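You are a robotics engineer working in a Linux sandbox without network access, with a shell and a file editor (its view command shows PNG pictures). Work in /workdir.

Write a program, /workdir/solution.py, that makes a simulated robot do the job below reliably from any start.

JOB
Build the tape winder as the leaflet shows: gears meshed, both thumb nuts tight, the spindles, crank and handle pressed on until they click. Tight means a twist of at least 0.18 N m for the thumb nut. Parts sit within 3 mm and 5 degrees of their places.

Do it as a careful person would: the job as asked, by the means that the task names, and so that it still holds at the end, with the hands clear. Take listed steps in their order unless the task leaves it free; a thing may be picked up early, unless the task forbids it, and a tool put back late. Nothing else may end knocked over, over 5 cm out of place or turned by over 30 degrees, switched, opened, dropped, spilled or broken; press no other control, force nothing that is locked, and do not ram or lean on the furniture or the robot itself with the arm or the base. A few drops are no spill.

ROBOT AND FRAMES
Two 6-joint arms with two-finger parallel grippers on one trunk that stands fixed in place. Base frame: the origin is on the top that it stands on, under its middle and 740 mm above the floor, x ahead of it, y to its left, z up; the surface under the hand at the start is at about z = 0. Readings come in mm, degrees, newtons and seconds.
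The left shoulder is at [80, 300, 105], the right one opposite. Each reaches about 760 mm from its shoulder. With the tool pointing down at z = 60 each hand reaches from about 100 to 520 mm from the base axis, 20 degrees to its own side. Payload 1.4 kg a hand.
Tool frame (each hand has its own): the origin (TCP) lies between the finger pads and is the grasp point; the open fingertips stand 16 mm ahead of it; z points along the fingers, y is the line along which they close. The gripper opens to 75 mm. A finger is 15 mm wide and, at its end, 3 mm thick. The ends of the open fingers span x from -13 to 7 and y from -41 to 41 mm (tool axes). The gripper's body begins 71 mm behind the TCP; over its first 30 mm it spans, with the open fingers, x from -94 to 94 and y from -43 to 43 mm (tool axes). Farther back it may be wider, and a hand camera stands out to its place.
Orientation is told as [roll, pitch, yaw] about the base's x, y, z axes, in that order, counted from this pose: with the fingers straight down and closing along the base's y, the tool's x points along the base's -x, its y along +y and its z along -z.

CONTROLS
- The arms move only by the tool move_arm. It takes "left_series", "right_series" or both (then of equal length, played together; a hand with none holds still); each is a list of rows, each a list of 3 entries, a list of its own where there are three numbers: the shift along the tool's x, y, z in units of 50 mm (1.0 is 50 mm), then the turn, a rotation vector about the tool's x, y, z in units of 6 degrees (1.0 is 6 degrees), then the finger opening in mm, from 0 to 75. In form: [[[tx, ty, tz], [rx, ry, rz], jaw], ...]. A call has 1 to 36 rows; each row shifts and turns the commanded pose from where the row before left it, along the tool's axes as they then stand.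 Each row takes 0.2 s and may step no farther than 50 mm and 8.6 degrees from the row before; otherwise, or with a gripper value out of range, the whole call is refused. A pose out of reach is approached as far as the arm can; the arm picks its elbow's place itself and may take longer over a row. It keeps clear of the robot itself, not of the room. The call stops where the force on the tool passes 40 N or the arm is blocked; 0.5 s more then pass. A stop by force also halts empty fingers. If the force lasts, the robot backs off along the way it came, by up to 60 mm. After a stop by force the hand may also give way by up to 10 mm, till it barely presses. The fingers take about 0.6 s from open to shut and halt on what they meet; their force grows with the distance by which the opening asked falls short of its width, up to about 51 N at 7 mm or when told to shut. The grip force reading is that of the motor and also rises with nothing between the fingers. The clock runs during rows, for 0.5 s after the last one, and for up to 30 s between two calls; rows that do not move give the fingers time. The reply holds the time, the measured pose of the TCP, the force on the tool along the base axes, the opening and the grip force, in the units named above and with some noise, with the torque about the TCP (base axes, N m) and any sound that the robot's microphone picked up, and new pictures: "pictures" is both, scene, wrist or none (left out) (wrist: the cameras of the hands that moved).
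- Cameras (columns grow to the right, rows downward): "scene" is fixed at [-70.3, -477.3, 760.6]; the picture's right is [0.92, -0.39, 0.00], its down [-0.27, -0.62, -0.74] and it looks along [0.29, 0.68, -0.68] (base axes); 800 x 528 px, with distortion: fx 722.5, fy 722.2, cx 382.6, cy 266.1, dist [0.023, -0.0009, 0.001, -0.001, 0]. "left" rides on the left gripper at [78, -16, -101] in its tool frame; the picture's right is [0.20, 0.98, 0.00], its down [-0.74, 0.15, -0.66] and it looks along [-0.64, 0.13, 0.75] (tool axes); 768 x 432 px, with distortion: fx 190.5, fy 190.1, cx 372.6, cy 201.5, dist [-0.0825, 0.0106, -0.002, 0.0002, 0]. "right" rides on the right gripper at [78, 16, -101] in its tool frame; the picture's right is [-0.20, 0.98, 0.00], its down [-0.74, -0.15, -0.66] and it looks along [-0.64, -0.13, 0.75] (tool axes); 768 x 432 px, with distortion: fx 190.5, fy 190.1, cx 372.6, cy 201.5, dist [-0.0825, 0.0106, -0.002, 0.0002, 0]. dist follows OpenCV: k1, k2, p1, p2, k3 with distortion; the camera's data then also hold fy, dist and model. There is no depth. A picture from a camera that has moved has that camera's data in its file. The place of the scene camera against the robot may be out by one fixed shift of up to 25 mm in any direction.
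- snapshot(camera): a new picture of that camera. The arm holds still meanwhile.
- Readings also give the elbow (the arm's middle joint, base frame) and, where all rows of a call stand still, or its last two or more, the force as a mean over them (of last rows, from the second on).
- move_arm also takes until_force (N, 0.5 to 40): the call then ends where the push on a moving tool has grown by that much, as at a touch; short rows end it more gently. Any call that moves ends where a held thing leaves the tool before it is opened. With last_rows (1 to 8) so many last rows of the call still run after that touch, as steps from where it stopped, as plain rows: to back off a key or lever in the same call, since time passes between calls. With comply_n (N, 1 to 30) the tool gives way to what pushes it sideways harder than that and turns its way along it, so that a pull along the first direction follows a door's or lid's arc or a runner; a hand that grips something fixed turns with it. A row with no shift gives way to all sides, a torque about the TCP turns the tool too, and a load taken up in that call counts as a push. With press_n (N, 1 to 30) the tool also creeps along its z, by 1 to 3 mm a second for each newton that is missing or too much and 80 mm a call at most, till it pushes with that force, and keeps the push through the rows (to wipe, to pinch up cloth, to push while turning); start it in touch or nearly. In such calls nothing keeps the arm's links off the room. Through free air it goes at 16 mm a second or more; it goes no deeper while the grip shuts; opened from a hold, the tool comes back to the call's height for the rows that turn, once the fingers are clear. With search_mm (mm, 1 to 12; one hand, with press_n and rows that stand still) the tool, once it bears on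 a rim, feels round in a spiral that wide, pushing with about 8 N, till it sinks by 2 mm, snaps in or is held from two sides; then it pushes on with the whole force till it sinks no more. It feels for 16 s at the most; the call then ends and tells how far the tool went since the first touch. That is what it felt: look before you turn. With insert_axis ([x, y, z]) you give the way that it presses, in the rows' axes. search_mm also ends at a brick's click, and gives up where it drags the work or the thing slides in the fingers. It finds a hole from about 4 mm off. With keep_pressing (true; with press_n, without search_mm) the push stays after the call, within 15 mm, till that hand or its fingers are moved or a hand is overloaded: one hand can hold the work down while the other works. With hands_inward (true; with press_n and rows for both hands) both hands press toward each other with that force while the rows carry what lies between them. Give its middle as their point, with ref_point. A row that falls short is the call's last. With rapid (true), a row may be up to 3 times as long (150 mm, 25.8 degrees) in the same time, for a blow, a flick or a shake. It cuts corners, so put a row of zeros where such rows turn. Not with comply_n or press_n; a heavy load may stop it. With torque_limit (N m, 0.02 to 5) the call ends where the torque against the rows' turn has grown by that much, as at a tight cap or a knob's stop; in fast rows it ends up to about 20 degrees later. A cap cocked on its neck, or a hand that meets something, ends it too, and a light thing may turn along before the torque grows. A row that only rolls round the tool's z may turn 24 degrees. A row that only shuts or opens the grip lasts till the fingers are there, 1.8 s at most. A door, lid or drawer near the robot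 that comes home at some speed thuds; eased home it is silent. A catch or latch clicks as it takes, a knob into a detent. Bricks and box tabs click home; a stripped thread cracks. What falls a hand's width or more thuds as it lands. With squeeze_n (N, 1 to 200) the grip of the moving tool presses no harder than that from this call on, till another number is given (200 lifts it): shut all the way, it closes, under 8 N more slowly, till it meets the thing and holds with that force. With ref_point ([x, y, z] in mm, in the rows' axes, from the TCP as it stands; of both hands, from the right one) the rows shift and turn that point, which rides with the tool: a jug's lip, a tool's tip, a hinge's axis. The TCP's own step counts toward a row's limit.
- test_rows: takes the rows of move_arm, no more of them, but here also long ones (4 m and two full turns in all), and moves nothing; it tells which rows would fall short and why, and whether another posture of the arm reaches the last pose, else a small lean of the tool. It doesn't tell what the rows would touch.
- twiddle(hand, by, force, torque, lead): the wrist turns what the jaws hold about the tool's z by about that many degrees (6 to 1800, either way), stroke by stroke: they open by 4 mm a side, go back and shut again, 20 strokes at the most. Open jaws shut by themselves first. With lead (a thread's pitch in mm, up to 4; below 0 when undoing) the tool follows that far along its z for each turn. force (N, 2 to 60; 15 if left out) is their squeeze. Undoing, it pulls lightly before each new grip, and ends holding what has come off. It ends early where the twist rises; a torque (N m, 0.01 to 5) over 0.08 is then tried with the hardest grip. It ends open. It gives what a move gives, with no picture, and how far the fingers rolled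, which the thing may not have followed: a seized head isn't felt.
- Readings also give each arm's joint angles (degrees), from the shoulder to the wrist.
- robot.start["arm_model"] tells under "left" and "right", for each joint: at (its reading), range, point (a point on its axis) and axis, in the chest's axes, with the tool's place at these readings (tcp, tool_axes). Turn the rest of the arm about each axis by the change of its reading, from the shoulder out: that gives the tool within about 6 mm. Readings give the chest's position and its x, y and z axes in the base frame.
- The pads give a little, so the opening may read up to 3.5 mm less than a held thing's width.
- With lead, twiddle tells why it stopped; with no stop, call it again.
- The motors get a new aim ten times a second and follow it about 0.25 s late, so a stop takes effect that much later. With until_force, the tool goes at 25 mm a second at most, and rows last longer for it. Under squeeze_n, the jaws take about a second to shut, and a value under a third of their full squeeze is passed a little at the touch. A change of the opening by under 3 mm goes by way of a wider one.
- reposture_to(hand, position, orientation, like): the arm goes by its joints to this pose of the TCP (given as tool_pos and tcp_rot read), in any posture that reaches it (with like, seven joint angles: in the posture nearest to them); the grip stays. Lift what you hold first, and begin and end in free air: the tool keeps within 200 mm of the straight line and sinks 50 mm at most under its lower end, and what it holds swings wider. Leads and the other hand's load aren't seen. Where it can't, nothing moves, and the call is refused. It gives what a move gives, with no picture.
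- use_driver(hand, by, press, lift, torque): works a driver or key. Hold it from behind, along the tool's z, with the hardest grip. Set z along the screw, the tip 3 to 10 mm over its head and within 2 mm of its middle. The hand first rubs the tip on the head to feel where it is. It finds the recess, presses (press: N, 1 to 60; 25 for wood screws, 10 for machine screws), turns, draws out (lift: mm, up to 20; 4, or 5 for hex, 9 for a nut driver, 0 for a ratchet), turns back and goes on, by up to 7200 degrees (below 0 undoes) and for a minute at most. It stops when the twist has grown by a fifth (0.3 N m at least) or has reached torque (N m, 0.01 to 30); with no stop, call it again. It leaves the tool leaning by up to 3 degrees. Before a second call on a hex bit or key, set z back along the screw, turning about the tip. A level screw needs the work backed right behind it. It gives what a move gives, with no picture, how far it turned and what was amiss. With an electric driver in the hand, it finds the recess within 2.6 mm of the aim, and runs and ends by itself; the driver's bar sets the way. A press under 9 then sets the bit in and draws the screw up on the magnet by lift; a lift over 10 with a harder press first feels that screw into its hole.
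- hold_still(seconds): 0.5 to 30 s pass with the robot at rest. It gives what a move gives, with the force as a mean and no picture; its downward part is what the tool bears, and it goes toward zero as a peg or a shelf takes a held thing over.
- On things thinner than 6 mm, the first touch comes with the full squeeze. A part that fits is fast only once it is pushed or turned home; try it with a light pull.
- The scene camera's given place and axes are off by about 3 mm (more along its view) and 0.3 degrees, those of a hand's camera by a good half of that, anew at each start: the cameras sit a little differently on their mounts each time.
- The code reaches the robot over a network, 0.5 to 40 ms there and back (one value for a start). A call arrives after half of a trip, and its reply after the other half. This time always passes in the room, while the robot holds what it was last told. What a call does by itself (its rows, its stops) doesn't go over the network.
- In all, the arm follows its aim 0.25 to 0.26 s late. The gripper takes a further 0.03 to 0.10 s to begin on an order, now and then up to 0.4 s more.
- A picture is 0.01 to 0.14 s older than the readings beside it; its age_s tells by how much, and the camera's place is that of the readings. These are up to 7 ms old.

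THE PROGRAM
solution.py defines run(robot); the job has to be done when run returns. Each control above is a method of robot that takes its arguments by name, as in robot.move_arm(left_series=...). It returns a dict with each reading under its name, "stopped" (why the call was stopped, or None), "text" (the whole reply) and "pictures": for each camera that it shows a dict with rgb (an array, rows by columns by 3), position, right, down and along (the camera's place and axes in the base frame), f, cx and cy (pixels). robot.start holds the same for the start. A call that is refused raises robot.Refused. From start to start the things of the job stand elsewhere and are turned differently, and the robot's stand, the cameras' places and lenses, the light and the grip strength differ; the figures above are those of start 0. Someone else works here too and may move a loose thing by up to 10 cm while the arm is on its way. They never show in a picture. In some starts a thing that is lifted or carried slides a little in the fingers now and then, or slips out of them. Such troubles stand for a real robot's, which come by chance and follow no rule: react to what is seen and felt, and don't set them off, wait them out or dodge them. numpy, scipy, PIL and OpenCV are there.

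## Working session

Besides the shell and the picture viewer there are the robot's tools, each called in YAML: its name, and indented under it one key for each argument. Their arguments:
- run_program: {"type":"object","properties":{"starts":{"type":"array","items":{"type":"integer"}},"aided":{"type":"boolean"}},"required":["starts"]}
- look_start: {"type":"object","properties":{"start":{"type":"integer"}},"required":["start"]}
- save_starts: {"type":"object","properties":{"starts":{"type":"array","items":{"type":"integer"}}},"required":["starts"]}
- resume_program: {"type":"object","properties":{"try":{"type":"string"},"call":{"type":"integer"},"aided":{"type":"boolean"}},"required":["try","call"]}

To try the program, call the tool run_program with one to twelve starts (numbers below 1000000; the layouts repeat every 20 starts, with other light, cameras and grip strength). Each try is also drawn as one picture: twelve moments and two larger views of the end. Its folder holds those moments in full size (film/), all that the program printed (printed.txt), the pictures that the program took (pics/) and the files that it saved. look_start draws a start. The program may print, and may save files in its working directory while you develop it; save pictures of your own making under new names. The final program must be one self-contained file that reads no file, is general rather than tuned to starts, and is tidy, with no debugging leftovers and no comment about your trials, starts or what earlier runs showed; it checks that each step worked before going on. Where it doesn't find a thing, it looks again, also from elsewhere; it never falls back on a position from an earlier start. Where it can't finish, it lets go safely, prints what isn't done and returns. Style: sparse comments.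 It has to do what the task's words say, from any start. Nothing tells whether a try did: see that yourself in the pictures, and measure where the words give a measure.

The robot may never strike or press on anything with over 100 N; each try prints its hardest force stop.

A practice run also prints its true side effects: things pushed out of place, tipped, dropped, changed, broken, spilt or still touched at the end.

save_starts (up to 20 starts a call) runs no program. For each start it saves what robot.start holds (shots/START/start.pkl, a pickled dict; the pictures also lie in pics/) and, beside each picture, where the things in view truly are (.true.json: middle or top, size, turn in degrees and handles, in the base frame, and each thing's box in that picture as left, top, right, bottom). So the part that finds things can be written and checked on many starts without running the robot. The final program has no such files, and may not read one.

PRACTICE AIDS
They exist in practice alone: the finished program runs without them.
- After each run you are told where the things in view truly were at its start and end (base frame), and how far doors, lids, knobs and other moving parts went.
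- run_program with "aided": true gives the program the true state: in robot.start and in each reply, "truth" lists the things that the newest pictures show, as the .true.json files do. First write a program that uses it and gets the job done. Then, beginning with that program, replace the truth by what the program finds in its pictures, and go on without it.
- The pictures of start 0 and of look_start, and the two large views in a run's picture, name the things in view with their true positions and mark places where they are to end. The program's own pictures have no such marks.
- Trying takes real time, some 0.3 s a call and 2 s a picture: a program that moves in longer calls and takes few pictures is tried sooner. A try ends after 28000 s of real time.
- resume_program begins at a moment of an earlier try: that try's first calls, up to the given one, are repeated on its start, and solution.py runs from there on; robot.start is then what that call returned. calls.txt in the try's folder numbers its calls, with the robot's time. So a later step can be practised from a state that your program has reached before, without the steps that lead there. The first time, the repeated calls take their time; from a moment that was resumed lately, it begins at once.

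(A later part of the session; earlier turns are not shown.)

```bash
cd /workdir; K=drive W=900 python3 dev/stats.py 020; grep -n "gone\|not where it was" runs/020*/log.txt; awk '/^grip drive/,/== placed drive/' runs/020_start58/log.txt | grep -v "align\|truth" | cut -c1-200
```

```text
## drive spindle
020 53 L12 h0.24 o (1.1,-0.2,0.9*) S0.89/0.73
020 54 L12 h0.4 o (-0.7,0.1,1.0*) S0.97/0.9
020 55 L12 h0.4 o (0.7,-0.1,0.7*) S0.91/0.92
020 56 L12 h0.33 o (0.4,-0.7,0.4*) S0.86/0.62
020 57 L12 h0.2 o (-1.1,0.6,1.7*) S0.9/0.48
020 58 L12 h0.36 o (-0.4,1.1,7.5) (-1.0,1.0,2.1) (-0.6,1.0,2.3) (-1.1,1.4,2.9) T:does_not_go_on h0.63 o (-0.1,-0.1,1.7) (0.2,0.0,1.9) (-0.5,-0.2,1.7) (-0.2,0.2,1.7) o (-2.7,-0.0,6.7) (-2.6,-0.4,6.6) o (0.1,-1.7,5.7) (-0.4,-0.8,1.6) (-0.3,-0.2,1.8) (-0.0,-0.8,2.0) o (-0.0,0.3,1.9) (0.3,0.5,2.4) (-0.1,0.1,2.2) (-0.4,0.0,1.9) o (-1.1,2.0,6.0) (-0.7,1.6,5.6) T:does_not_go_on h0.37 o (-0.8,1.1,2.1) (-1.3,1.2,1.7) (-1.5,1.3,1.5) (-1.6,1.2,1.4) o (-1.2,-1.2,5.9) (-2.4,0.6,7.8) o (2.1,0.2,6.4) (1.9,0.1,6.3) o (0.0,3.2,6.8) (-0.6,2.7,6.8) o (-1.5,-0.9,1.1*) S0.87/0.78
runs/020_start55/log.txt:22:gone bearing 8 0.17
runs/020_start56/log.txt:21:gone bearing 7 0.26
runs/020_start56/log.txt:33:gone bearing 7 0.22
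runs/020_start58/log.txt:281:gone thumb nut 10 0.04
grip drive spindle 13.9 -63.42 12.0 [63.42 45.1  62.9  59.99 90.   -0.  ]
   pic302 nu [-0.41 -0.31 -0.36] 
  above [ 0.26 -0.08  0.01] 1.0 0.59
  at grip [ 0.08 -0.37 -2.1 ]
  at grip [-0.07  0.43 -1.48]
  at grip [-0.18  0.42 -0.08]
   pic307 nu [-0.26 -0.21 -0.13] drive16:1.0/0.2
  held 0.21 14.8 60.1 [ 1.87 -0.28 19.91] was [ 1.84 -0.51 19.91]
yaw 8.79
   pic309 nu [-0.14 -0.22  0.32] spind2:0.4/0.0 washe11:0.7/0.2 washe12:0.1/0.0 drive16:0.9/0.2
  relocate drive spindle [np.float64(0.19), np.float64(0.19), np.float64(0.33), np.float64(0.17), np.float64(0.21), np.float64(0.12), np.float64(0.17), np.float64(0.06), np.float64(0.15), np.float64(0
  in hand 14.8 [ 1.17 -0.23 19.26] [ 1.5  -2.02 63.71] 0.36 0.82
  over [-0.45  0.84 10.3   0.17 -0.06 -0.01] [0. 0.]
   [312 t=904.0] move_arm {'until_force': 6} stopped in row 4 (left hand): the force on the tool changed by as much as was asked; the commanded pose now lies on the row's line, as far along as the too
  press 6 True [-0.2, -0.5, -0.5] [ 0.   0.3 -2.8] [ 0.88 -0.13  2.56]
  in [-0.43  1.1   7.49 -0.01 -0.16 -0.01]
   [313 t=906.2] move_arm {'until_force': 8} stopped in row 8 (left hand): the force on the tool changed by as much as was asked; the commanded pose now lies on the row's line, as far along as the too
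  press 8 True [-1.1, 0.9, 0.7] [-0.5 -0.2 -5.4] [-0.5 -0.2 -5.4]
  in [-0.96  1.01  2.13  0.2   0.07 -0.11]
   [314 t=908.2] move_arm {'until_force': 11} stopped in row 7 (left hand): the force on the tool changed by as much as was asked; the commanded pose now lies on the row's line, as far along as the to
  press 11 True [-0.3, -0.3, 1.0] [0.4 0.  0.2] [0.4 0.  0.2]
  in [-0.6   1.01  2.33  0.24  0.2  -0.02]
   [315 t=910.5] move_arm {'until_force': 14} stopped in row 8 (left hand): the force on the tool changed by as much as was asked; the commanded pose now lies on the row's line, as far along as the to
  press 14 True [-1.7, 0.0, 0.8] [-0.5  0.4  0.6] [-0.5  0.4  0.6]
  in [-1.1   1.41  2.94  0.24  0.21 -0.02]
TROUBLE drive spindle it does not go on
yaw 9.5
   pic317 nu [ 0.2  -0.32  0.1 ] 
  in hand 14.8 [ 1.16 -0.23 19.34] [ 1.9  -2.61 63.7 ] 0.63 0.95
  over [-0.53  0.68  9.01  0.12 -0.12  0.19] [-0.  0.]
   [320 t=926.4] move_arm {'until_force': 6} stopped in row 7 (left hand): the force on the tool changed by as much as was asked; the commanded pose now lies on the row's line, as far along as the too
  press 6 True [-1.0, 0.7, 1.0] [ 0.3 -0.8 -7.3] [ 1.26 -1.08 -2.01]
  in [-0.09 -0.11  1.74  0.09 -0.48  0.08]
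   [321 t=928.3] move_arm {'until_force': 8} stopped in row 6 (left hand): the force on the tool changed by as much as was asked; the commanded pose now lies on the row's line, as far along as the too
  press 8 True [0.3, -0.6, 1.5] [0.3 0.2 0.2] [0.3 0.2 0.2]
  in [ 0.2   0.04  1.93 -0.05 -0.49  0.08]
   [322 t=930.3] move_arm {'until_force': 11} stopped in row 6 (left hand): the force on the tool changed by as much as was asked; the commanded pose now lies on the row's line, as far along as the to
  press 11 True [-0.8, 0.1, 0.6] [-0.7 -0.2 -0.2] [-0.7 -0.2 -0.2]
  in [-0.54 -0.16  1.72 -0.07 -0.35  0.09]
   [323 t=932.7] move_arm {'until_force': 14} stopped in row 8 (left hand): the force on the tool changed by as much as was asked; the commanded pose now lies on the row's line, as far along as the to
  press 14 True [-2.2, 0.8, 0.8] [0.5 0.4 0. ] [0.5 0.4 0. ]
  in [-0.19  0.21  1.7  -0.12  0.07  0.19]
  over [-2.3   0.05  8.2   0.03  0.09 -0.2 ] [-1.6  -0.05]
   [328 t=942.3] move_arm {'until_force': 6} stopped in row 5 (left hand): the force on the tool changed by as much as was asked; the commanded pose now lies on the row's line, as far along as the too
  press 6 True [-2.5, 0.6, 0.8] [-0.4 -0.1 -1.5] [ 0.58 -0.39  3.77]
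  in [-2.7  -0.04  6.7   0.03  0.1  -0.3 ]
   [329 t=944.0] move_arm {'until_force': 8} stopped in row 5 (left hand): the force on the tool changed by as much as was asked; the commanded pose now lies on the row's line, as far along as the too
  press 8 True [-1.0, 0.5, 0.3] [ 0.  -0.4 -0.1] [ 0.  -0.4 -0.1]
  in [-2.65 -0.43  6.61  0.04 -0.05 -0.31]
  over [-0.62 -1.99  9.56 -0.05  0.13  0.1 ] [ 0.05 -1.6 ]
   [333 t=951.3] move_arm {'until_force': 6} stopped in row 6 (left hand): the force on the tool changed by as much as was asked; the commanded pose now lies on the row's line, as far along as the too
  press 6 True [-3.9, 2.5, -2.1] [ 0.7  0.2 -3.9] [ 1.65 -0.09  1.4 ]
  in [ 0.14 -1.68  5.7   0.25  0.03 -0.01]
   [334 t=953.2] move_arm {'until_force': 8} stopped in row 6 (left hand): the force on the tool changed by as much as was asked; the commanded pose now lies on the row's line, as far along as the too
  press 8 True [-1.8, 0.7, -0.3] [-0.4  0.8 -4.1] [-0.4  0.8 -4.1]
  in [-0.38 -0.83  1.6   0.33  0.46  0.1 ]
   [335 t=955.3] move_arm {'until_force': 11} stopped in row 7 (left hand): the force on the tool changed by as much as was asked; the commanded pose now lies on the row's line, as far along as the to
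  press 11 True [-1.8, 0.9, 0.3] [0.2 0.6 0.2] [0.2 0.6 0.2]
  in [-0.28 -0.2   1.8   0.44  0.76  0.21]
   [336 t=957.8] move_arm {'until_force': 14} stopped in row 9 (left hand): the force on the tool changed by as much as was asked; the commanded pose now lies on the row's line, as far along as the to
  press 14 True [-0.3, 0.2, 1.1] [ 0.3 -0.5  0.2] [ 0.3 -0.5  0.2]
  in [-0.03 -0.76  1.98  0.28  0.88  0.21]
  over [ 2.22 -0.55  9.28 -0.1  -0.06  0.09] [1.6  0.05]
   [340 t=965.8] move_arm {'until_force': 6} stopped in row 8 (left hand): the force on the tool changed by as much as was asked; the commanded pose now lies on the row's line, as far along as the too
  press 6 True [-1.4, 0.2, 0.2] [-2.2  0.8 -7.4] [-1.25  0.52 -2.08]
  in [-0.02  0.32  1.9  -0.06  0.15  0.1 ]
   [341 t=967.6] move_arm {'until_force': 8} stopped in row 6 (left hand): the force on the tool changed by as much as was asked; the commanded pose now lies on the row's line, as far along as the too
  press 8 True [-5.6, 1.1, -0.6] [0.4 0.3 0.5] [0.4 0.3 0.5]
  in [ 0.32  0.51  2.37 -0.36  0.26  0.3 ]
   [342 t=969.5] move_arm {'until_force': 11} stopped in row 6 (left hand): the force on the tool changed by as much as was asked; the commanded pose now lies on the row's line, as far along as the to
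  press 11 True [-0.4, -1.0, 0.6] [-0.3 -0.5 -0.2] [-0.3 -0.5 -0.2]
  in [-0.06  0.05  2.17 -0.25  0.55  0.2 ]
   [343 t=972.0] move_arm {'until_force': 14} stopped in row 9 (left hand): the force on the tool changed by as much as was asked; the commanded pose now lies on the row's line, as far along as the to
  press 14 True [-2.3, 0.5, 0.3] [-0.4  0.1 -0.3] [-0.4  0.1 -0.3]
  in [-0.44  0.04  1.85 -0.6   0.45  0.3 ]
  over [-0.74  2.33  9.01  0.02  0.11 -0.1 ] [-0.05  1.6 ]
   [348 t=981.8] move_arm {'until_force': 6} stopped in row 6 (left hand): the force on the tool changed by as much as was asked; the commanded pose now lies on the row's line, as far along as the too
  press 6 True [-1.3, 0.3, -0.5] [-0.4 -0.2 -3. ] [ 0.56 -0.48  2.27]
  in [-1.14  2.04  6.   -0.26  0.08 -0.1 ]
   [349 t=983.5] move_arm {'until_force': 8} stopped in row 5 (left hand): the force on the tool changed by as much as was asked; the commanded pose now lies on the row's line, as far along as the too
  press 8 True [-2.4, 0.4, -0.7] [ 0.5 -0.4 -0.4] [ 0.5 -0.4 -0.4]
  in [-0.73  1.62  5.58 -0.3   0.36 -0.1 ]
TROUBLE drive spindle it does not go on
yaw 9.56
   pic351 nu [-0.1   0.09  0.38] thumb9:0.0/0.0 thumb10:0.9/0.2 washe11:0.5/0.0 drive16:0.9/0.3
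  relocate drive spindle [np.float64(0.3), np.float64(0.27), np.float64(0.18), np.float64(0.11), np.float64(0.13), np.float64(0.22), np.float64(0.09), np.float64(0.11), np.float64(0.19), np.float64(0.
  in hand 14.8 [ 1.92 -0.23 19.75] [ 4.1  -6.21 63.63] 0.37 0.98
  over [0.41 0.7  8.42 0.41 0.03 0.02] [-0.  0.]
   [353 t=1003.8] move_arm {'until_force': 6} stopped in row 8 (left hand): the force on the tool changed by as much as was asked; the commanded pose now lies on the row's line, as far along as the to
  press 6 True [-1.6, 0.6, 0.8] [-1.3  0.4 -6.3] [-0.38 -0.07 -0.88]
  in [-0.82  1.15  2.13  0.38 -0.07  0.04]
   [354 t=1005.6] move_arm {'until_force': 8} stopped in row 5 (left hand): the force on the tool changed by as much as was asked; the commanded pose now lies on the row's line, as far along as the to
  press 8 True [-0.6, 0.5, 0.7] [-0.4  0.  -0.5] [-0.4  0.  -0.5]
  in [-1.27  1.21  1.67  0.57  0.18 -0.01]
   [355 t=1007.6] move_arm {'until_force': 11} stopped in row 7 (left hand): the force on the tool changed by as much as was asked; the commanded pose now lies on the row's line, as far along as the t
  press 11 True [-0.9, -0.1, 0.9] [-0.1  0.  -0.2] [-0.1  0.  -0.2]
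  in [-1.52  1.29  1.53  0.85  0.7  -0.  ]
   [356 t=1010.0] move_arm {'until_force': 14} stopped in row 9 (left hand): the force on the tool changed by as much as was asked; the commanded pose now lies on the row's line, as far along as the t
  press 14 True [-0.6, -0.6, 1.5] [ 0.  -0.1 -0.2] [ 0.  -0.1 -0.2]
  in [-1.57  1.21  1.35  0.91  0.89 -0.04]
  over [-0.61 -1.82  9.44  0.01  0.06 -0.06] [-0.94 -2.64]
   [361 t=1019.8] move_arm {'until_force': 6} stopped in row 6 (left hand): the force on the tool changed by as much as was asked; the commanded pose now lies on the row's line, as far along as the to
  press 6 True [-2.5, 0.8, 0.1] [-0.6  0.6 -3.6] [0.29 0.13 1.82]
  in [-1.19 -1.2   5.86  0.    0.05  0.04]
   [362 t=1021.4] move_arm {'until_force': 8} stopped in row 5 (left hand): the force on the tool changed by as much as was asked; the commanded pose now lies on the row's line, as far along as the to
  press 8 True [-0.3, -0.1, 1.0] [-1.2  1.6  1.8] [-1.2  1.6  1.8]
  in [-2.43  0.56  7.75  0.5   0.3   0.08]
  over [ 2.88 -0.05  6.95 -0.02  0.   -0.24] [ 2.64 -0.94]
   [367 t=1030.7] move_arm {'until_force': 6} stopped in row 5 (left hand): the force on the tool changed by as much as was asked; the commanded pose now lies on the row's line, as far along as the to
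  press 6 True [-1.3, 0.6, -0.1] [-0.8  0.2 -0.6] [ 0.14 -0.28  4.85]
  in [ 2.08  0.21  6.38  0.1   0.06 -0.26]
   [368 t=1032.5] move_arm {'until_force': 8} stopped in row 6 (left hand): the force on the tool changed by as much as was asked; the commanded pose now lies on the row's line, as far along as the to
  press 8 True [-2.3, 1.4, -0.5] [-0.2 -0.2 -0.1] [-0.2 -0.2 -0.1]
  in [ 1.85  0.06  6.3   0.26  0.21 -0.29]
  over [ 0.08  2.77  8.98 -0.03  0.   -0.04] [0.94 2.64]
   [374 t=1044.2] move_arm {'until_force': 6} stopped in row 5 (left hand): the force on the tool changed by as much as was asked; the commanded pose now lies on the row's line, as far along as the to
  press 6 True [-0.6, 0.7, 0.9] [-0.1  0.4 -2.2] [ 0.81 -0.06  3.21]
  in [ 0.02  3.19  6.78 -0.06 -0.08 -0.13]
   [375 t=1045.9] move_arm {'until_force': 8} stopped in row 5 (left hand): the force on the tool changed by as much as was asked; the commanded pose now lies on the row's line, as far along as the to
  press 8 True [-3.8, 2.3, -1.3] [-0.6 -0.5  0. ] [-0.6 -0.5  0. ]
  in [-0.62  2.68  6.77 -0.12  0.04 -0.24]
  over [-2.78  0.79  6.22  0.22  0.4  -0.02] [-2.64  0.94]
   [378 t=1051.3] move_arm {'until_force': 6} stopped in row 7 (left hand): the force on the tool changed by as much as was asked; the commanded pose now lies on the row's line, as far along as the to
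  press 6 True [0.2, -0.9, 0.9] [ 1.2 -1.6 -5. ] [ 2.16 -2.09  0.38]
  in [-1.5  -0.92  1.15 -0.19  0.13 -0.05] snap
   pic380 nu [0.32 0.67 0.09] thumb9:0.1/0.0 washe11:0.3/0.0
  left at [-0.02 -0.02 -0.46  0.1   0.05 -0.05] 0.87 0.78
== placed drive spindle call 380 t=1055.1 real=1999
```

```bash
cd /workdir; cat src/b_parts.py | sed -n 1,129p; sed -n 258,266p src/f_job.py; python3 dev/ovs.py 020_start58:307,309,317,351 020_start53:307 -b 320,190,480,330 -z 4 -c 2 || true
```

```text
# ---------------------------------------------------------------- the kit

ANY, WOOD, GREY, RED, ORANGE, YELLOW, GREEN, TEAL, BLUE, PURPLE, OTHER = range(-1, 10)
COARSE, FINE, TEETH = 1, 2, 4


class Solid:
    """An upright cylinder, slim cone, gear or (with two sizes) box."""

    def __init__(self, colour, size, z0, z1, x=0., y=0., flare=0., teeth=0, edges=COARSE | FINE):
        self.colour, self.size, self.z0, self.z1, self.x, self.y = colour, size, z0, z1, x, y
        self.flare, self.teeth, self.edges, self.round = flare, teeth, edges, np.isscalar(size)

    def radius(self, z):
        return self.size + self.flare * (z - self.z0)

    def rim(self, z):
        """Points round the solid, with their tangents."""
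        if self.round:
            count = max(12, int(self.size * 2.4))
            a = np.arange(count) * 2 * np.pi / count
            return np.c_[np.cos(a), np.sin(a)] * self.radius(z) + [self.x, self.y], np.c_[-np.sin(a), np.cos(a)]
        corners = np.array([(1, 1), (-1, 1), (-1, -1), (1, -1)]) * self.size + [self.x, self.y]
        points, tangents = [], []
        for a, b in zip(corners, np.roll(corners, -1, 0)):
            count = max(1, int(norm(b - a) / 3.5))
            points += [a + (b - a) * (i + .5) / count for i in range(count)]
            tangents += [(b - a) / norm(b - a)] * count
        return np.array(points), np.array(tangents)

    def outline(self, eye):
        """Rows of point, tangent and use for every edge that may show from the eye."""
        flat, rows = self.z1 - self.z0 < .2, []
        for z in [self.z1] if flat else [self.z0, self.z1]:
            p, t = self.rim(z)
            ones = np.ones(len(p))
            rows.append(np.c_[p, ones * z, t, ones * 0, ones * self.edges])
        if self.round and not flat:
            dx, dy = eye[0] - self.x, eye[1] - self.y
            side = np.arccos(np.clip(self.radius(eye[2]) / (np.hypot(dx, dy) + 1e-6), -1, 1))
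            count = int(np.clip((self.z1 - self.z0) / 2.5, 1, 12))
            for a in np.arctan2(dy, dx) + np.array([-side, side]):
                rows.append([(self.x + self.radius(z) * np.cos(a), self.y + self.radius(z) * np.sin(a), z, 0, 0, 1, self.edges)
                             for z in self.z0 + (self.z1 - self.z0) * (np.arange(count) + .5) / count])
        for side in (-1, 1) if self.teeth else ():
            r = self.teeth
            a = np.arange(r) * 2 * np.pi / r + side * 1.24 / r
            rows.append(np.c_[r * np.cos(a), r * np.sin(a), 0 * a + self.z1,
                              np.cos(a - side * .35), np.sin(a - side * .35), 0 * a, 0 * a + TEETH])
        return np.vstack(rows)

    def hit(self, eye, rays):
        """Distance along each ray to the solid (inf where it misses), and whether it meets a flat end."""
        z = np.sort((np.array([[self.z0], [self.z1]]) - eye[2]) / rays[:, 2], 0)
        o, d = eye[:2] - [self.x, self.y], rays[:, :2]
        if self.round:
            r, growth = self.radius(eye[2]), self.flare * rays[:, 2]
            a, b = (d * d).sum(1) - growth ** 2, d @ o - r * growth
            root = b * b - a * (o @ o - r * r)
            half = np.sqrt(np.maximum(root, 0))
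            near, far = (-b - half) / a, np.where(root > 0, (half - b) / a, -1)
        else:
            lo, hi = (-np.array(self.size) - o) / d, (np.array(self.size) - o) / d
            near, far = np.minimum(lo, hi).max(1), np.maximum(lo, hi).min(1)
        enter = np.maximum(near, z[0])
        return np.where((enter < np.minimum(far, z[1])) & (enter > 0), enter, np.inf), z[0] > near


def spot(radius, z, x=0., y=0., colour=ANY):
    return Solid(colour, radius, z - .1, z + .01 + .1 / radius, x, y)


def gear(colour, teeth, z0, z1):
    return Solid(colour, teeth + .8, z0, z1, teeth=teeth, edges=COARSE)


class Kind:
    """A sort of part: its solids, the height it is laid out at, and where the fingertips hold it."""

    def __init__(self, name, colour, solids, rest=9., width=0., tips=0., turns=False):
        self.name, self.colour, self.solids, self.rest = name, colour, solids, rest
        self.width, self.tips, self.turns = width, tips, turns
        self.teeth = solids[0].teeth
        self.points = np.vstack([np.c_[p, np.full(len(p), z)] for s in solids
                                 for z in np.linspace(s.z0, s.z1, 2 + int((s.z1 - s.z0) / 5)) for p in [s.rim(z)[0]]])
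        self.height = max(s.z1 for s in solids)
        self.middle = (self.points.min(0) + self.points.max(0)) / 2
        self.radius = norm(self.points - self.middle, axis=1).max() + 1


STUDS = [(30.2, -21.25), (-6.7, -42.5), (-43.6, -63.75)]
RODS = [(30.3, -68.), (30.3, 68.)]
PLATE, ROD_TOP, CRANK_ARM, PEG = 16., 74.2, 33.9, 21.2

BASE = Kind("base", GREY, [Solid(GREY, (72.45, 102.3), 7.9, PLATE), Solid(GREY, (74.7, 104.8), 4.1, 7.9)]
            + [Solid(GREY, r, PLATE, z, *p, flare) for p in STUDS for r, z, flare in ((5.8, 16.6, 0), (4, 23, -.16))]
            + [Solid(GREY, 3.88, PLATE, ROD_TOP, *p) for p in RODS], rest=0., turns=True)
BEARING = Kind("bearing", RED, [Solid(ANY, 10.8, 0, 7), spot(9.2, 7, colour=RED), spot(6.1, 7)],
               rest=15., width=22, tips=0.)
SPINDLE_GEAR = Kind("spindle gear", YELLOW, [gear(YELLOW, 16, 12, 20.4), Solid(YELLOW, 13.5, 0, 12),
                                             Solid(YELLOW, 5.95, 20.4, 40.7), Solid(YELLOW, 2.9, 40.7, 46)],
                    width=12, tips=23.)
CRANK_GEAR = Kind("crank gear", ORANGE, [gear(ORANGE, 26, 0, 10.4), Solid(ORANGE, 10, 10.4, 28.5),
                                         Solid(ORANGE, 4.95, 28.5, 38)], width=20, tips=13.)
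DOUBLE_GEAR = Kind("double gear", TEAL, [gear(TEAL, 26, 12, 20.1), Solid(TEAL, 16.8, 0, 12, edges=COARSE),
                                         Solid(TEAL, 9.8, 20.1, 28)], width=20, tips=21.3)
PILLAR = Kind("pillar", GREY, [Solid(GREY, 8, 0, 34), spot(4.2, 34)], width=16, tips=16.)
DECK = Kind("deck", PURPLE, [Solid(PURPLE, (27, 84), 0, 8.1), Solid(PURPLE, 3, 8.1, 13, 0, PEG), spot(7.1, 8.1, 0, -21.3)]
            + [Solid(PURPLE, (27, 2.55), 8.1, 16, 0, y) for y in (-45.1, 45.1)]
            + [spot(4.55, 8.1, 0, y) for y in (-68.1, 68.1)], rest=18., width=54, tips=-5., turns=True)
WASHER = Kind("washer", GREY, [Solid(GREY, 11.95, 0, 2), spot(4.2, 2)], rest=18., width=24, tips=-5.)
NUT = Kind("thumb nut", GREEN, [Solid(GREEN, 12.8, 3.8, 14), Solid(GREEN, 8, 0, 3.8, edges=0), spot(4.2, 14)],
           width=26, tips=3.5)
IDLER, DRIVE = (Kind(name, colour, [Solid(colour, 8, 0, 8.2), Solid(colour, 4.05, 8.2, 18.2),
                                    Solid(colour, 2, 18.2, 21, edges=0)], width=16, tips=2.5)
                for name, colour in (("idler spindle", BLUE), ("drive spindle", RED)))
CRANK = Kind("crank", GREEN, [Solid(GREEN, 11, 0, 12.6), spot(5.25, 12.6), Solid(GREEN, (7, 20.4), 0, 8.2, 0, -20.4),
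                              Solid(GREEN, 3.5, 8.2, 19.3, 0, -CRANK_ARM)], width=22, tips=2., turns=True)
HANDLE = Kind("handle", ORANGE, [Solid(ORANGE, 8.1, 0, 22.7, flare=.07), Solid(ORANGE, 7.3, 22.7, 25.4)], width=19, tips=8.)
KIT = [BASE, DECK, SPINDLE_GEAR, CRANK_GEAR, DOUBLE_GEAR, CRANK, *[BEARING] * 3, *[NUT] * 2, *[WASHER] * 2,
       *[PILLAR] * 2, IDLER, DRIVE, HANDLE]

# One finger in tool axes, y counted from its pad: the line that shows against the table, and its bulk.
FINGER_LINE = np.array([(7, 17.5, -35), (7, 7, -10), (7, 3, 15.5), (7, 0, 16), (-5.5, 0, 16), (-17, 0, 2), (-25, 0, -10)])
FINGER_BULK = np.array([[(7, 0, 16), (7, 3, 16), (-5.5, 0, 16), (-17, 0, 2), (7, 7, -10), (7, 0, -10), (-25, 0, -10)],
                        [(7, 7, -10), (7, 0, -10), (-25, 0, -10), (7, 26, -55), (7, 26, -65), (7, 0, -65), (-45, 0, -45)]])
TIP = 16.
        if body.T is None:
            body.T = place
        if body.parent is None:
            self.sources[kind] = body.T
        world.set(body, self.centred(body), spread((.4, .15, .5), (.5, 1, .5)), TOOL)
        self.held, arm.load = body, kind.width
        arm.sounds.clear()
        dbg("  held", self.likeness, arm.width, arm.reply["left_grasp_force"], body.T[:3, 3], "was", (inv(world.tool()) @ place)[:3, 3])  #DBG
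        self.shift(14)
```

View /tmp/m.png

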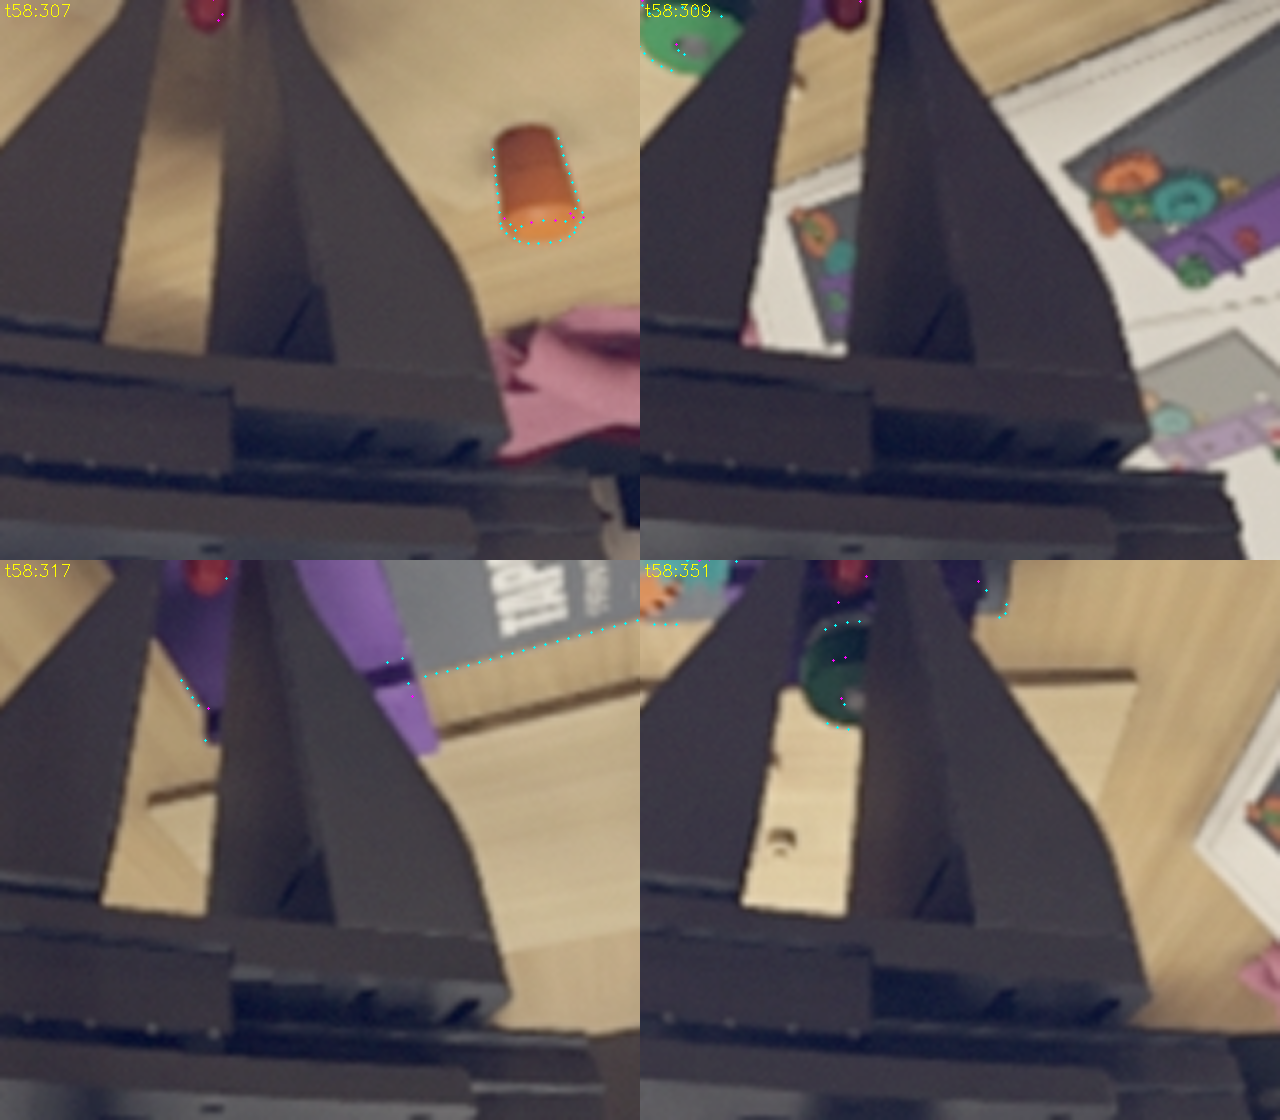

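```bash
cd /workdir; python3 dev/ovs.py 020_start58:307,309,317,351 -b 345,150,400,205 -z 7 -c 4; grep "in hand\|relocate" runs/020_start5[3-8]/log.txt | grep -B1 " 14.[0-9] \[" | sed 's/np.float64//g' | cut -c1-200 | tail -n 70
```

```text
runs/020_start53/log.txt:  in hand 18.4 [-0.15  0.16 36.89] [  0.3    0.39 -36.67] 0.93 0.96
runs/020_start53/log.txt:  in hand 14.9 [ 1.21  0.12 31.68] [  0.38   0.48 -39.54] 0.84 0.87
runs/020_start53/log.txt:  in hand 14.7 [ 3.56  0.12 32.81] [  6.39 -14.85  46.01] 0.63 0.87
--
runs/020_start53/log.txt:  relocate idler spindle [(0.17), (0.17), (0.1), (0.17), (0.06), (0.06), (0.19), (0.03), (0.05), (0.05)]
runs/020_start53/log.txt:  in hand 14.4 [ 2.98  0.02 19.72] [ 10.05 -18.58  55.5 ] 0.15 0.91
runs/020_start53/log.txt:  relocate drive spindle [(0.21), (0.22), (0.19), (0.08), (0.1), (0.17), (0.12), (0.17), (0.16), (0.17)]
runs/020_start53/log.txt:  in hand 14.5 [ 1.4  -0.01 20.25] [ 5.05 -8.61 61.2 ] 0.24 0.88
--
runs/020_start54/log.txt:  in hand 18.2 [ 0.61  0.44 37.55] [  0.26   0.43 -33.22] 0.99 0.94
runs/020_start54/log.txt:  in hand 14.5 [-0.99  0.35 30.61] [ -0.78   0.88 119.52] 0.78 0.85
runs/020_start54/log.txt:  in hand 14.9 [ 4.15  0.36 31.87] [  6.13 -15.1   44.7 ] 0.51 0.88
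--
runs/020_start54/log.txt:  in hand 24.4 [ 0.07  0.42 19.77] [ -0.53  -0.01 130.33] 0.7 0.98
runs/020_start54/log.txt:  in hand 14.5 [ 2.51  0.46 17.73] [ 10.13 -19.17  54.1 ] 0.26 0.93
runs/020_start54/log.txt:  in hand 14.8 [ 0.88  0.44 20.6 ] [  6.47 -10.76  59.91] 0.4 0.84
--
runs/020_start55/log.txt:  in hand 17.9 [ 1.08 -0.03 37.45] [  0.1    0.67 -18.43] 0.9 0.92
runs/020_start55/log.txt:  in hand 14.6 [ 1.   -0.05 32.41] [ -0.54   0.5  119.75] 0.87 0.89
runs/020_start55/log.txt:  in hand 14.6 [ 5.12 -0.14 33.7 ] [  6.61 -15.59  45.43] 0.63 0.86
--
runs/020_start55/log.txt:  in hand 24.0 [-0.7   0.16 18.34] [ -2.52   0.72 130.63] 0.87 0.96
runs/020_start55/log.txt:  in hand 14.7 [ 3.83 -0.15 19.29] [ 10.14 -19.18  55.05] 0.32 0.95
runs/020_start55/log.txt:  in hand 14.5 [ 1.61 -0.14 19.63] [ 5.66 -9.97 60.03] 0.4 0.84
--
runs/020_start56/log.txt:  in hand 15.0 [ 0.36 -0.07 32.5 ] [  0.15   0.28 -37.2 ] 0.88 0.81
runs/020_start56/log.txt:  in hand 14.6 [ 5.83 -0.13 34.82] [  7.21 -15.5   48.4 ] 0.63 0.82
--
runs/020_start56/log.txt:  relocate idler spindle [(0.25), (0.21), (0.17), (0.25), (0.19), (0.06), (0.26), (0.04), (0.05), (0.11)]
runs/020_start56/log.txt:  in hand 14.7 [ 2.31 -0.01 20.14] [ 10.36 -18.71  57.49] 0.27 0.91
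runs/020_start56/log.txt:  in hand 14.5 [ 2.9  -0.1  20.44] [  7.06 -11.45  63.35] 0.33 0.91
--
runs/020_start57/log.txt:  in hand 18.0 [-0.15  0.21 38.01] [  0.22   0.91 -20.44] 0.92 0.86
runs/020_start57/log.txt:  in hand 14.8 [ 1.43  0.21 29.06] [  0.03   0.75 -38.38] 0.73 0.81
runs/020_start57/log.txt:  in hand 14.5 [ 4.64  0.23 33.  ] [  6.93 -15.32  47.49] 0.57 0.83
--
runs/020_start57/log.txt:  in hand 24.7 [ 1.82  0.26 20.08] [  0.27  -0.13 -27.36] 0.57 1.0
runs/020_start57/log.txt:  in hand 14.7 [ 2.79  0.22 20.73] [ 10.29 -18.71  56.6 ] 0.28 0.94
runs/020_start57/log.txt:  relocate drive spindle [(0.17), (0.16), (0.14), (0.15), (0.14), (0.13), (0.1), (0.13), (0.11), (0.09)]
runs/020_start57/log.txt:  in hand 14.6 [ 0.72  0.16 20.47] [  7.5  -11.92  62.35] 0.2 0.9
--
runs/020_start58/log.txt:  in hand 18.4 [ 0.19 -0.11 36.91] [  0.05   0.11 -19.32] 0.9 0.85
runs/020_start58/log.txt:  in hand 14.8 [ 1.46 -0.08 32.31] [  0.85   0.47 -37.09] 0.88 0.89
runs/020_start58/log.txt:  in hand 14.4 [ 6.21 -0.15 33.18] [  7.32 -15.62  48.49] 0.63 0.88
--
runs/020_start58/log.txt:  in hand 24.6 [-0.   -0.24 19.92] [  0.13   0.37 -26.57] 0.52 1.0
runs/020_start58/log.txt:  in hand 14.8 [ 1.68 -0.28 21.69] [  9.86 -17.84  57.36] 0.25 0.95
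runs/020_start58/log.txt:  relocate drive spindle [(0.19), (0.19), (0.33), (0.17), (0.21), (0.12), (0.17), (0.06), (0.15), (0.13)]
runs/020_start58/log.txt:  in hand 14.8 [ 1.17 -0.23 19.26] [ 1.5  -2.02 63.71] 0.36 0.82
runs/020_start58/log.txt:  in hand 14.8 [ 1.16 -0.23 19.34] [ 1.9  -2.61 63.7 ] 0.63 0.95
runs/020_start58/log.txt:  relocate drive spindle [(0.3), (0.27), (0.18), (0.11), (0.13), (0.22), (0.09), (0.11), (0.19), (0.12)]
runs/020_start58/log.txt:  in hand 14.8 [ 1.92 -0.23 19.75] [ 4.1  -6.21 63.63] 0.37 0.98
```

View /tmp/m.png

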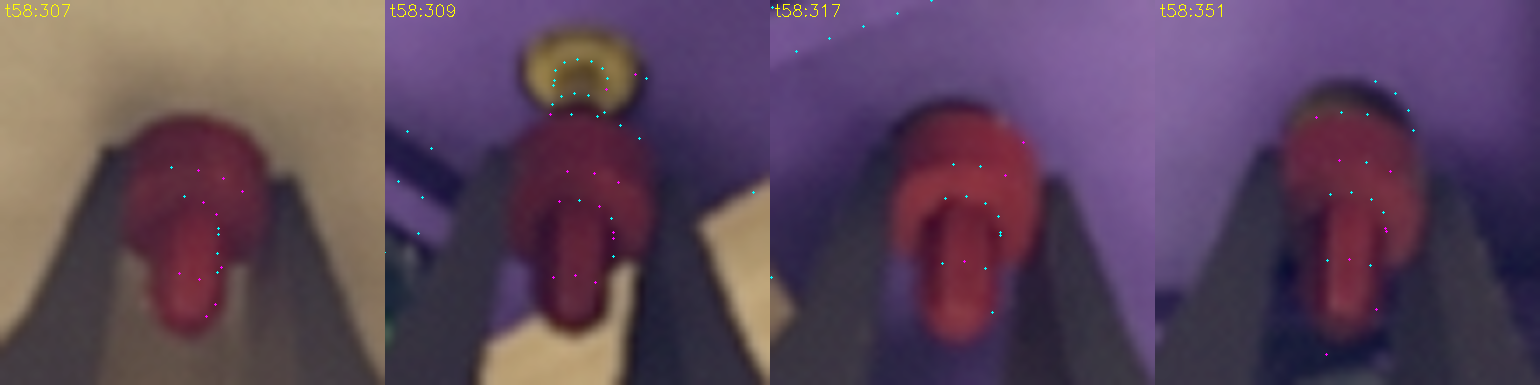

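```bash
cd /workdir; cat src/c_view.py
```

```text
# ---------------------------------------------------------------- pictures

# Colour, its range of hue, and its least saturation and brightness: in ordinary light, then in a glare.
SHADES = [(RED, 320, 375, .3, 30), (ORANGE, 15, 24, .45, 30), (ORANGE, 8, 29, .56, 30), (YELLOW, 29, 62, .58, 30),
          (GREEN, 80, 155, .3, 30), (TEAL, 155, 203, .25, 30), (BLUE, 205, 240, .5, 30), (PURPLE, 250, 312, .3, 30),
          (ORANGE, 15, 27, .38, 135), (YELLOW, 42, 62, .48, 135), (GREEN, 100, 150, .2, 135), (TEAL, 155, 190, .18, 135),
          (PURPLE, 255, 310, .13, 135)]


def colour_map(rgb):
    """Labels each pixel with a colour of the kit, taking the wood in view as the white balance."""
    x = rgb[:260:3, ::3].reshape(-1, 3) + 1.
    warm, cool = np.log(x[:, 0] / x[:, 1]), np.log(x[:, 2] / x[:, 1])
    woody = (x[:, 1] > 60) & (x[:, 0] < 254) & (warm > 0) & (warm < .45) & (cool < -.15) & (cool > -.8)
    usual = np.array([205., 172., 118.])
    gain = usual / np.median(x[woody], 0) if woody.sum() > 200 else 1.
    balanced = (cv2.GaussianBlur(rgb.astype("f4"), (0, 0), .7) * gain).astype("f4")
    h, s, v = cv2.split(cv2.cvtColor(balanced, cv2.COLOR_RGB2HSV))
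    labels = np.full(h.shape, OTHER, "u1")
    labels[(h > 24) & (h < 52)] = WOOD
    labels[(s < .31) | ((h > 170) & (h < 260) & (s < .42))] = GREY
    for colour, lo, hi, saturation, brightness in SHADES:
        labels[((h - lo) % 360 < hi - lo) & (s > saturation) & (v > brightness)] = colour
    cross = cv2.getStructuringElement(cv2.MORPH_CROSS, (3, 3))
    for colour, fringe in ((RED, (ORANGE, OTHER)), (GREEN, (OTHER,)), (TEAL, (GREY, OTHER)), (BLUE, (GREY, OTHER)), (PURPLE, (OTHER,))):
        labels[(cv2.dilate((labels == colour).astype("u1"), cross) > 0) & np.isin(labels, fringe)] = colour
    return labels


def alike(labels, colour):
    """Orange looks red in the shade."""
    return np.where(labels == ORANGE, RED, labels) == np.where(colour == ORANGE, RED, colour)


def sample(image, uv, mode=cv2.INTER_LINEAR):
    uv = uv.astype("f4")
    if uv.ndim == 2:
        return cv2.remap(image, uv[:, None, 0], uv[:, None, 1], mode)[:, 0]
    return cv2.remap(image, uv[..., 0], uv[..., 1], mode)


class View:
    """A wrist picture; `T` is the camera's present best pose."""

    def __init__(self, picture, q, width, mount):
        self.rgb, self.q, self.width = picture["rgb"], q, width
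        self.K = np.array([[picture["f"], 0, picture["cx"]], [0, picture["fy"], picture["cy"]], [0, 0, 1]])
        self.dist = np.array(picture["dist"], float)
        self.light = cv2.GaussianBlur(self.rgb.astype("f4") ** 2 / 255, (0, 0), .6)
        self.labels = colour_map(self.rgb)
        self.T = mount
        free = np.zeros(self.labels.shape, "u1")
        free[1:262, 1:-1] = 1
        for side in (-1, 1):
            for piece in FINGER_BULK:
                corners = self.project((piece + [0, width / 2, 0]) * [1, side, 1])
                cv2.fillConvexPoly(free, cv2.convexHull(np.round(corners).astype("i4")), 0)
        self.free = cv2.distanceTransform(free, cv2.DIST_L2, 3)

    @property
    def eye(self):
        return self.T[:3, 3]

    def project(self, points):
        Q = (points - self.eye) @ self.T[:3, :3]
        x, y = (Q[:, :2] / np.maximum(Q[:, 2:], 1e-3)).T
        r = np.minimum(x * x + y * y, 9)
        k1, k2, p1, p2, k3 = self.dist
        g = 1 + r * (k1 + r * (k2 + r * k3))
        uv = np.c_[x * g + 2 * p1 * x * y + p2 * (r + 2 * x * x), y * g + p1 * (r + 2 * y * y) + 2 * p2 * x * y]
        return np.clip(uv * self.K.diagonal()[:2] + self.K[:2, 2], -5000, 5000)

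    def rays(self, uv):
        xy = cv2.undistortPointsIter(np.asarray(uv, float).reshape(-1, 1, 2), self.K, self.dist, None, None, (1, 14, 0))
        d = np.c_[xy[:, 0], np.ones(len(xy))] @ self.T[:3, :3].T
        return d / norm(d, axis=1)[:, None]

    def on_level(self, uv, z):
        d = self.rays(uv)
        return self.eye + d * ((z - self.eye[2]) / np.minimum(d[:, 2:], -.05))

    def cast(self, uv, placed):
        """What each pixel should show: a code for body, solid and face (-1 for none), its distance and its colour."""
        rays = self.rays(uv)
        code, depth, colour = np.full(len(rays), -1), np.full(len(rays), 1e4), np.full(len(rays), WOOD)
        for body, T in placed.items():
            to = at(T, body.kind.middle) - self.eye
            near = np.flatnonzero(to @ to - (rays @ to) ** 2 < body.kind.radius ** 2)
            if not len(near):
                continue
            eye, local = at(inv(T), self.eye), rays[near] @ T[:3, :3] + 1e-12
            for i, solid in enumerate(body.kind.solids):
                distance, end = solid.hit(eye, local)
                first = distance < depth[near]
                k = near[first]
                code[k], depth[k], colour[k] = body.index * 64 + i * 2 + end[first], distance[first], solid.colour
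        return code, depth, colour

    def across(self, points, tangents):
        """Pixels of edge points, their normals in the picture, and which of them can be measured at all."""
        uv = self.project(points)
        t = self.project(points + tangents * .05) - uv
        length = norm(t, axis=1)
        Q = (points - self.eye) @ self.T[:3, :3]
        usable = (Q[:, 2] > 20) & (norm(Q[:, :2], axis=1) < 1.9 * Q[:, 2]) & (length > .01)
        return uv, t[:, ::-1] * [-1, 1] / (length[:, None] + 1e-12), usable

    def colour_step(self, uv, normal, colour, reach, masked=True):
        """Offset along each normal to where the colour ends."""
        s = np.arange(-reach - 3, reach + 3.01)
        line = uv[:, None] + s[:, None] * normal[:, None]
        inside = np.where(alike(sample(self.labels, line, cv2.INTER_NEAREST), colour[:, None]), 1., -1.)
        if masked:
            inside *= sample(self.free, line) > 1
        total = np.cumsum(np.c_[np.zeros(len(uv)), inside], 1)
        score, s = (2 * total[:, 3:-3] - total[:, :-6] - total[:, 6:]) / 6, s[2:-3] + .5
        best = (score - .3 * np.abs(s) / reach).argmax(1)
        return s[best], (score[np.arange(len(uv)), best] > .6) * 1.

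    def light_step(self, uv, normal, reach, masked=True):
        """Offset along each normal to the nearest clear edge, and a weight for it."""
        s = np.arange(-reach - 1, reach + 1.01, .25)
        line = uv[:, None] + s[:, None] * normal[:, None]
        along = normal[:, None, ::-1] * [-.6, .6]
        profile = sum(sample(self.light, line + k * along) for k in (-1, 0, 1)) / 3
        slope = norm(profile[:, 4:] - profile[:, :-4], axis=2) / np.sqrt((profile.mean((1, 2)) + 4) / 64)[:, None]
        s = s[3:-3]
        a, b, c = slope[:, :-2], slope[:, 1:-1], slope[:, 2:]
        peaks = np.where((b >= a) & (b > c), b, 0)
        if masked:
            peaks *= sample(self.free, line[:, 3:-3]) > 2.5
        best = np.arange(len(uv)), (peaks * np.exp(-.5 * (s / (reach + .5)) ** 2)).argmax(1)
        a, b, c, strength = a[best], b[best], c[best], peaks[best]
        offset = s[best[1]] + .25 * np.clip(.5 * (a - c) / np.minimum(a - 2 * b + c, -1e-6), -.5, .5)
        return offset, np.minimum(strength / 15, 1) * (strength > 3)

    def edges(self, body, placed, use, reach):
        """The body's clean visible edges: points in its own frame, where the picture has them, normals, weights."""
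        T = placed[body]
        parts = [s.outline(at(inv(T), self.eye)) for s in body.kind.solids]
        rows, solid = np.vstack(parts), np.repeat(np.arange(len(parts)), [len(p) for p in parts])
        points, uses = at(T, rows[:, :3]), rows[:, 6].astype(int)
        uv, normal, keep = self.across(points, rows[:, 3:6] @ T[:3, :3].T)
        keep &= (uses & use > 0) & (sample(self.free, uv) > 3.5)
        if use != COARSE and body.kind is not BASE:
            keep &= (points[:, 2] > 10.5) | (rows[:, 2] > .1)
        if not keep.any():
            return None
        rows, solid, points, uses, uv, normal = (a[keep] for a in (rows, solid, points, uses, uv, normal))
        probes = uv[:, None] + np.array([-1.6, -.25, .25, 1.6])[:, None] * normal[:, None]
        code, depth, colour = (a.reshape(-1, 4) for a in self.cast(probes.reshape(-1, 2), placed))
        gap = depth[:, 1:3] - norm(points - self.eye, axis=1)[:, None]
        own = (code[:, 1:3] // 2 == (body.index * 32 + solid)[:, None]).any(1)
        keep = own & (gap.max(1) > -1.2) & (gap.min(1) > -6) & (code[:, 0] == code[:, 1]) & (code[:, 2] == code[:, 3])
        keep &= (code[:, 1] != code[:, 2]) | (uses == TEETH)
        if body.kind is BASE:
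            keep &= (solid > 1) | (code[:, 0] // 64 != code[:, 3] // 64)
        left, right = np.maximum(colour[:, 0], WOOD), np.maximum(colour[:, 3], WOOD)
        if use == COARSE:
            keep &= ~alike(left, right)
            normal = normal * np.where(left > right, 1, -1)[:, None]
        if not keep.any():
            return None
        uv, normal = uv[keep], normal[keep]
        if use == COARSE:
            offset, weight = self.colour_step(uv, normal, np.maximum(left, right)[keep], reach)
        else:
            offset, weight = self.light_step(uv, normal, reach)
        return rows[keep, :3], uv + offset[:, None] * normal, normal, weight

    def finger_edges(self, tool, use, reach):
        """The same for the wide open fingers, where they show against wood."""
        found = []
        for side in (-1, 1):
            line = (FINGER_LINE + [0, 37.5, 0]) * [1, side, 1]
            local, tangents = np.hstack([[a + (b - a) * t, (b - a) / norm(b - a)] for i in (0, 1, 3, 4, 5)
                                         for a, b in [line[i:i + 2]] for t in np.linspace(.2, .8, int(norm(b - a) / 3))]
                                        ).reshape(2, -1, 3)
            uv, normal, _ = self.across(at(tool, local), tangents @ tool[:3, :3].T)
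            normal *= side
            if use == COARSE:
                offset, weight = self.colour_step(uv, normal, np.full(len(uv), GREY), 6, False)
            else:
                offset, weight = self.light_step(uv, normal, reach, False)
            uv = uv + offset[:, None] * normal
            found.append((local, uv, normal, weight * (sample(self.labels, uv + 3 * normal, cv2.INTER_NEAREST) == WOOD)))
        return tuple(np.concatenate(a) for a in zip(*found))

    def window(self, kind, T, margin=0, count=500):
        """A grid of unhidden pixels round where a part would show."""
        uv = self.project(at(T, kind.points))
        lo, hi = np.maximum(uv.min(0) - margin, 0), np.minimum(uv.max(0) + margin, [767, 262])
        if (hi <= lo).any() or (at(T, kind.middle) - self.eye) @ self.T[:3, 2] < 10:
            return np.zeros((0, 2))
        step = max(1., np.sqrt(np.prod(hi - lo) / count))
        grid = np.mgrid[lo[0]:hi[0]:step, lo[1]:hi[1]:step].reshape(2, -1).T
        return grid[sample(self.free, grid) > 2]

    def support(self, body, placed):
        """The share of the body's visible pixels that have its colour, or None if too little of it is in sight."""
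        grid = self.window(body.kind, placed[body])
        if len(grid) < 20:
            return None
        code, _, colour = self.cast(grid, placed)
        own = (code // 64 == body.index) & (colour == body.kind.colour)
        if own.sum() < 20:
            return None
        return np.mean(alike(sample(self.labels, grid[own], cv2.INTER_NEAREST), body.kind.colour))

    def reversed_deck(self, T):
        """Whether the deck's hole shows where this pose has its peg."""
        a, contrasts = np.arange(16) * np.pi / 8, []
        for y in (-PEG, PEG):
            inner, outer = (self.project(at(T, np.c_[r * np.cos(a), y + r * np.sin(a), 0 * a + 8.1])) for r in (4.5, 11))
            if sample(self.free, outer).min() < 1:
                return False
            contrasts.append(np.median(norm(np.log((sample(self.rgb, inner) + 12.) / (sample(self.rgb, outer) + 12.)), axis=1)))
        return contrasts[1] > max(.55, 2 * contrasts[0])

    def tooth_turn(self, body, placed):
        """The turn that brings a gear's model teeth onto those in the picture, or None if they don't show."""
        T, teeth = placed[body], body.kind.teeth
        a = np.arange(teeth * 10) * 2 * np.pi / (teeth * 10)
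        rim, disc = (at(T, np.c_[r * np.cos(a), r * np.sin(a), 0 * a + body.kind.solids[0].z1])
                     for r in (teeth, teeth - 4.5))
        uv = self.project(rim)
        fine = norm(np.roll(uv, 10, 0) - uv, axis=1) > 4
        clear = fine & (self.cast(uv, placed)[0] == body.index * 64 + 1) & (sample(self.free, uv) > 3)
        if clear.sum() < 50:
            return None
        gap = norm(np.sqrt(sample(self.light, uv)) - np.sqrt(sample(self.light, self.project(disc))), axis=1)
        gap = (gap - sum(np.roll(gap, k) for k in range(-5, 5)) / 10)[clear]
        wave = -(gap * np.exp(1j * teeth * a[clear])).sum()
        return np.angle(wave) / teeth if abs(wave) > .4 * np.abs(gap).sum() else None
```

```bash
cd /workdir; cat > dev/slid.py <<'E'
import glob,re,sys,numpy as np
for d in sorted(sum((glob.glob(f'/workdir/runs/{p}*') for p in sys.argv[1:]),[])):
    try: L=open(d+'/log.txt').read().split('\n')
    except: continue
    k=None;held=None;rel=''
    for l in L:
        m=re.match(r'grip ([a-z ]+) (\S+) (\S+) (\S+)',l)
        if m: k=m.group(1); lean=float(m.group(4))
        m=re.match(r'\s+pic(\d+)',l)
        if m: pic=m.group(1)
        V=[np.array(x.split(),float) for x in re.findall(r'\[([-\d. e+]+)\]',l)] if l.strip().startswith(('held','in hand')) else None
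        if l.strip().startswith('held'): held=V[0]; w=l.split()[2]; hp=pic; lk=l.split()[1]; rel=''
        if 'relocate' in l: rel='REL'
        if l.strip().startswith('in hand') and held is not None:
            tilt=np.hypot(*V[1][:2]); r=V[1][2]*np.pi/180; tilt*=2*np.sin(r/2)/r if abs(r)>.01 else 1
            dd=V[0]-held
            if np.linalg.norm(dd)>1.3 or abs(tilt-lean)>3.5: print(d.split('/')[-1],k,hp,pic,np.round(dd,1),'lean',lean,round(tilt,1),w,l.split()[2],lk,l.split()[-2],rel)
            held=None
E
python3 dev/slid.py 01 020
```

```text
014_start41 washer 167 169 [-0.6  0.1  2. ] lean 4.0 12.4 55.4 21.9 21.9 0.53 REL
015_start43 deck 41 43 [0.2 0.  3.1] lean 0.0 1.3 55.3 52.8 53.2 0.3 
016_start46 drive spindle 306 308 [-1.5 -0.1  1.1] lean 12.0 11.7 14.7 14.7 0.18 0.38 REL
020_start55 thumb nut 238 240 [-0.6  0.2  1.2] lean 0.0 2.2 23.8 23.8 0.77 0.61 REL
020_start58 washer 122 124 [ 0.6  0.2 -1.5] lean 0.0 4.0 21.9 21.9 0.76 0.4 REL
020_start58 drive spindle 307 309 [-0.7  0.1 -0.6] lean 12.0 2.4 14.8 14.8 0.21 0.36 REL
```

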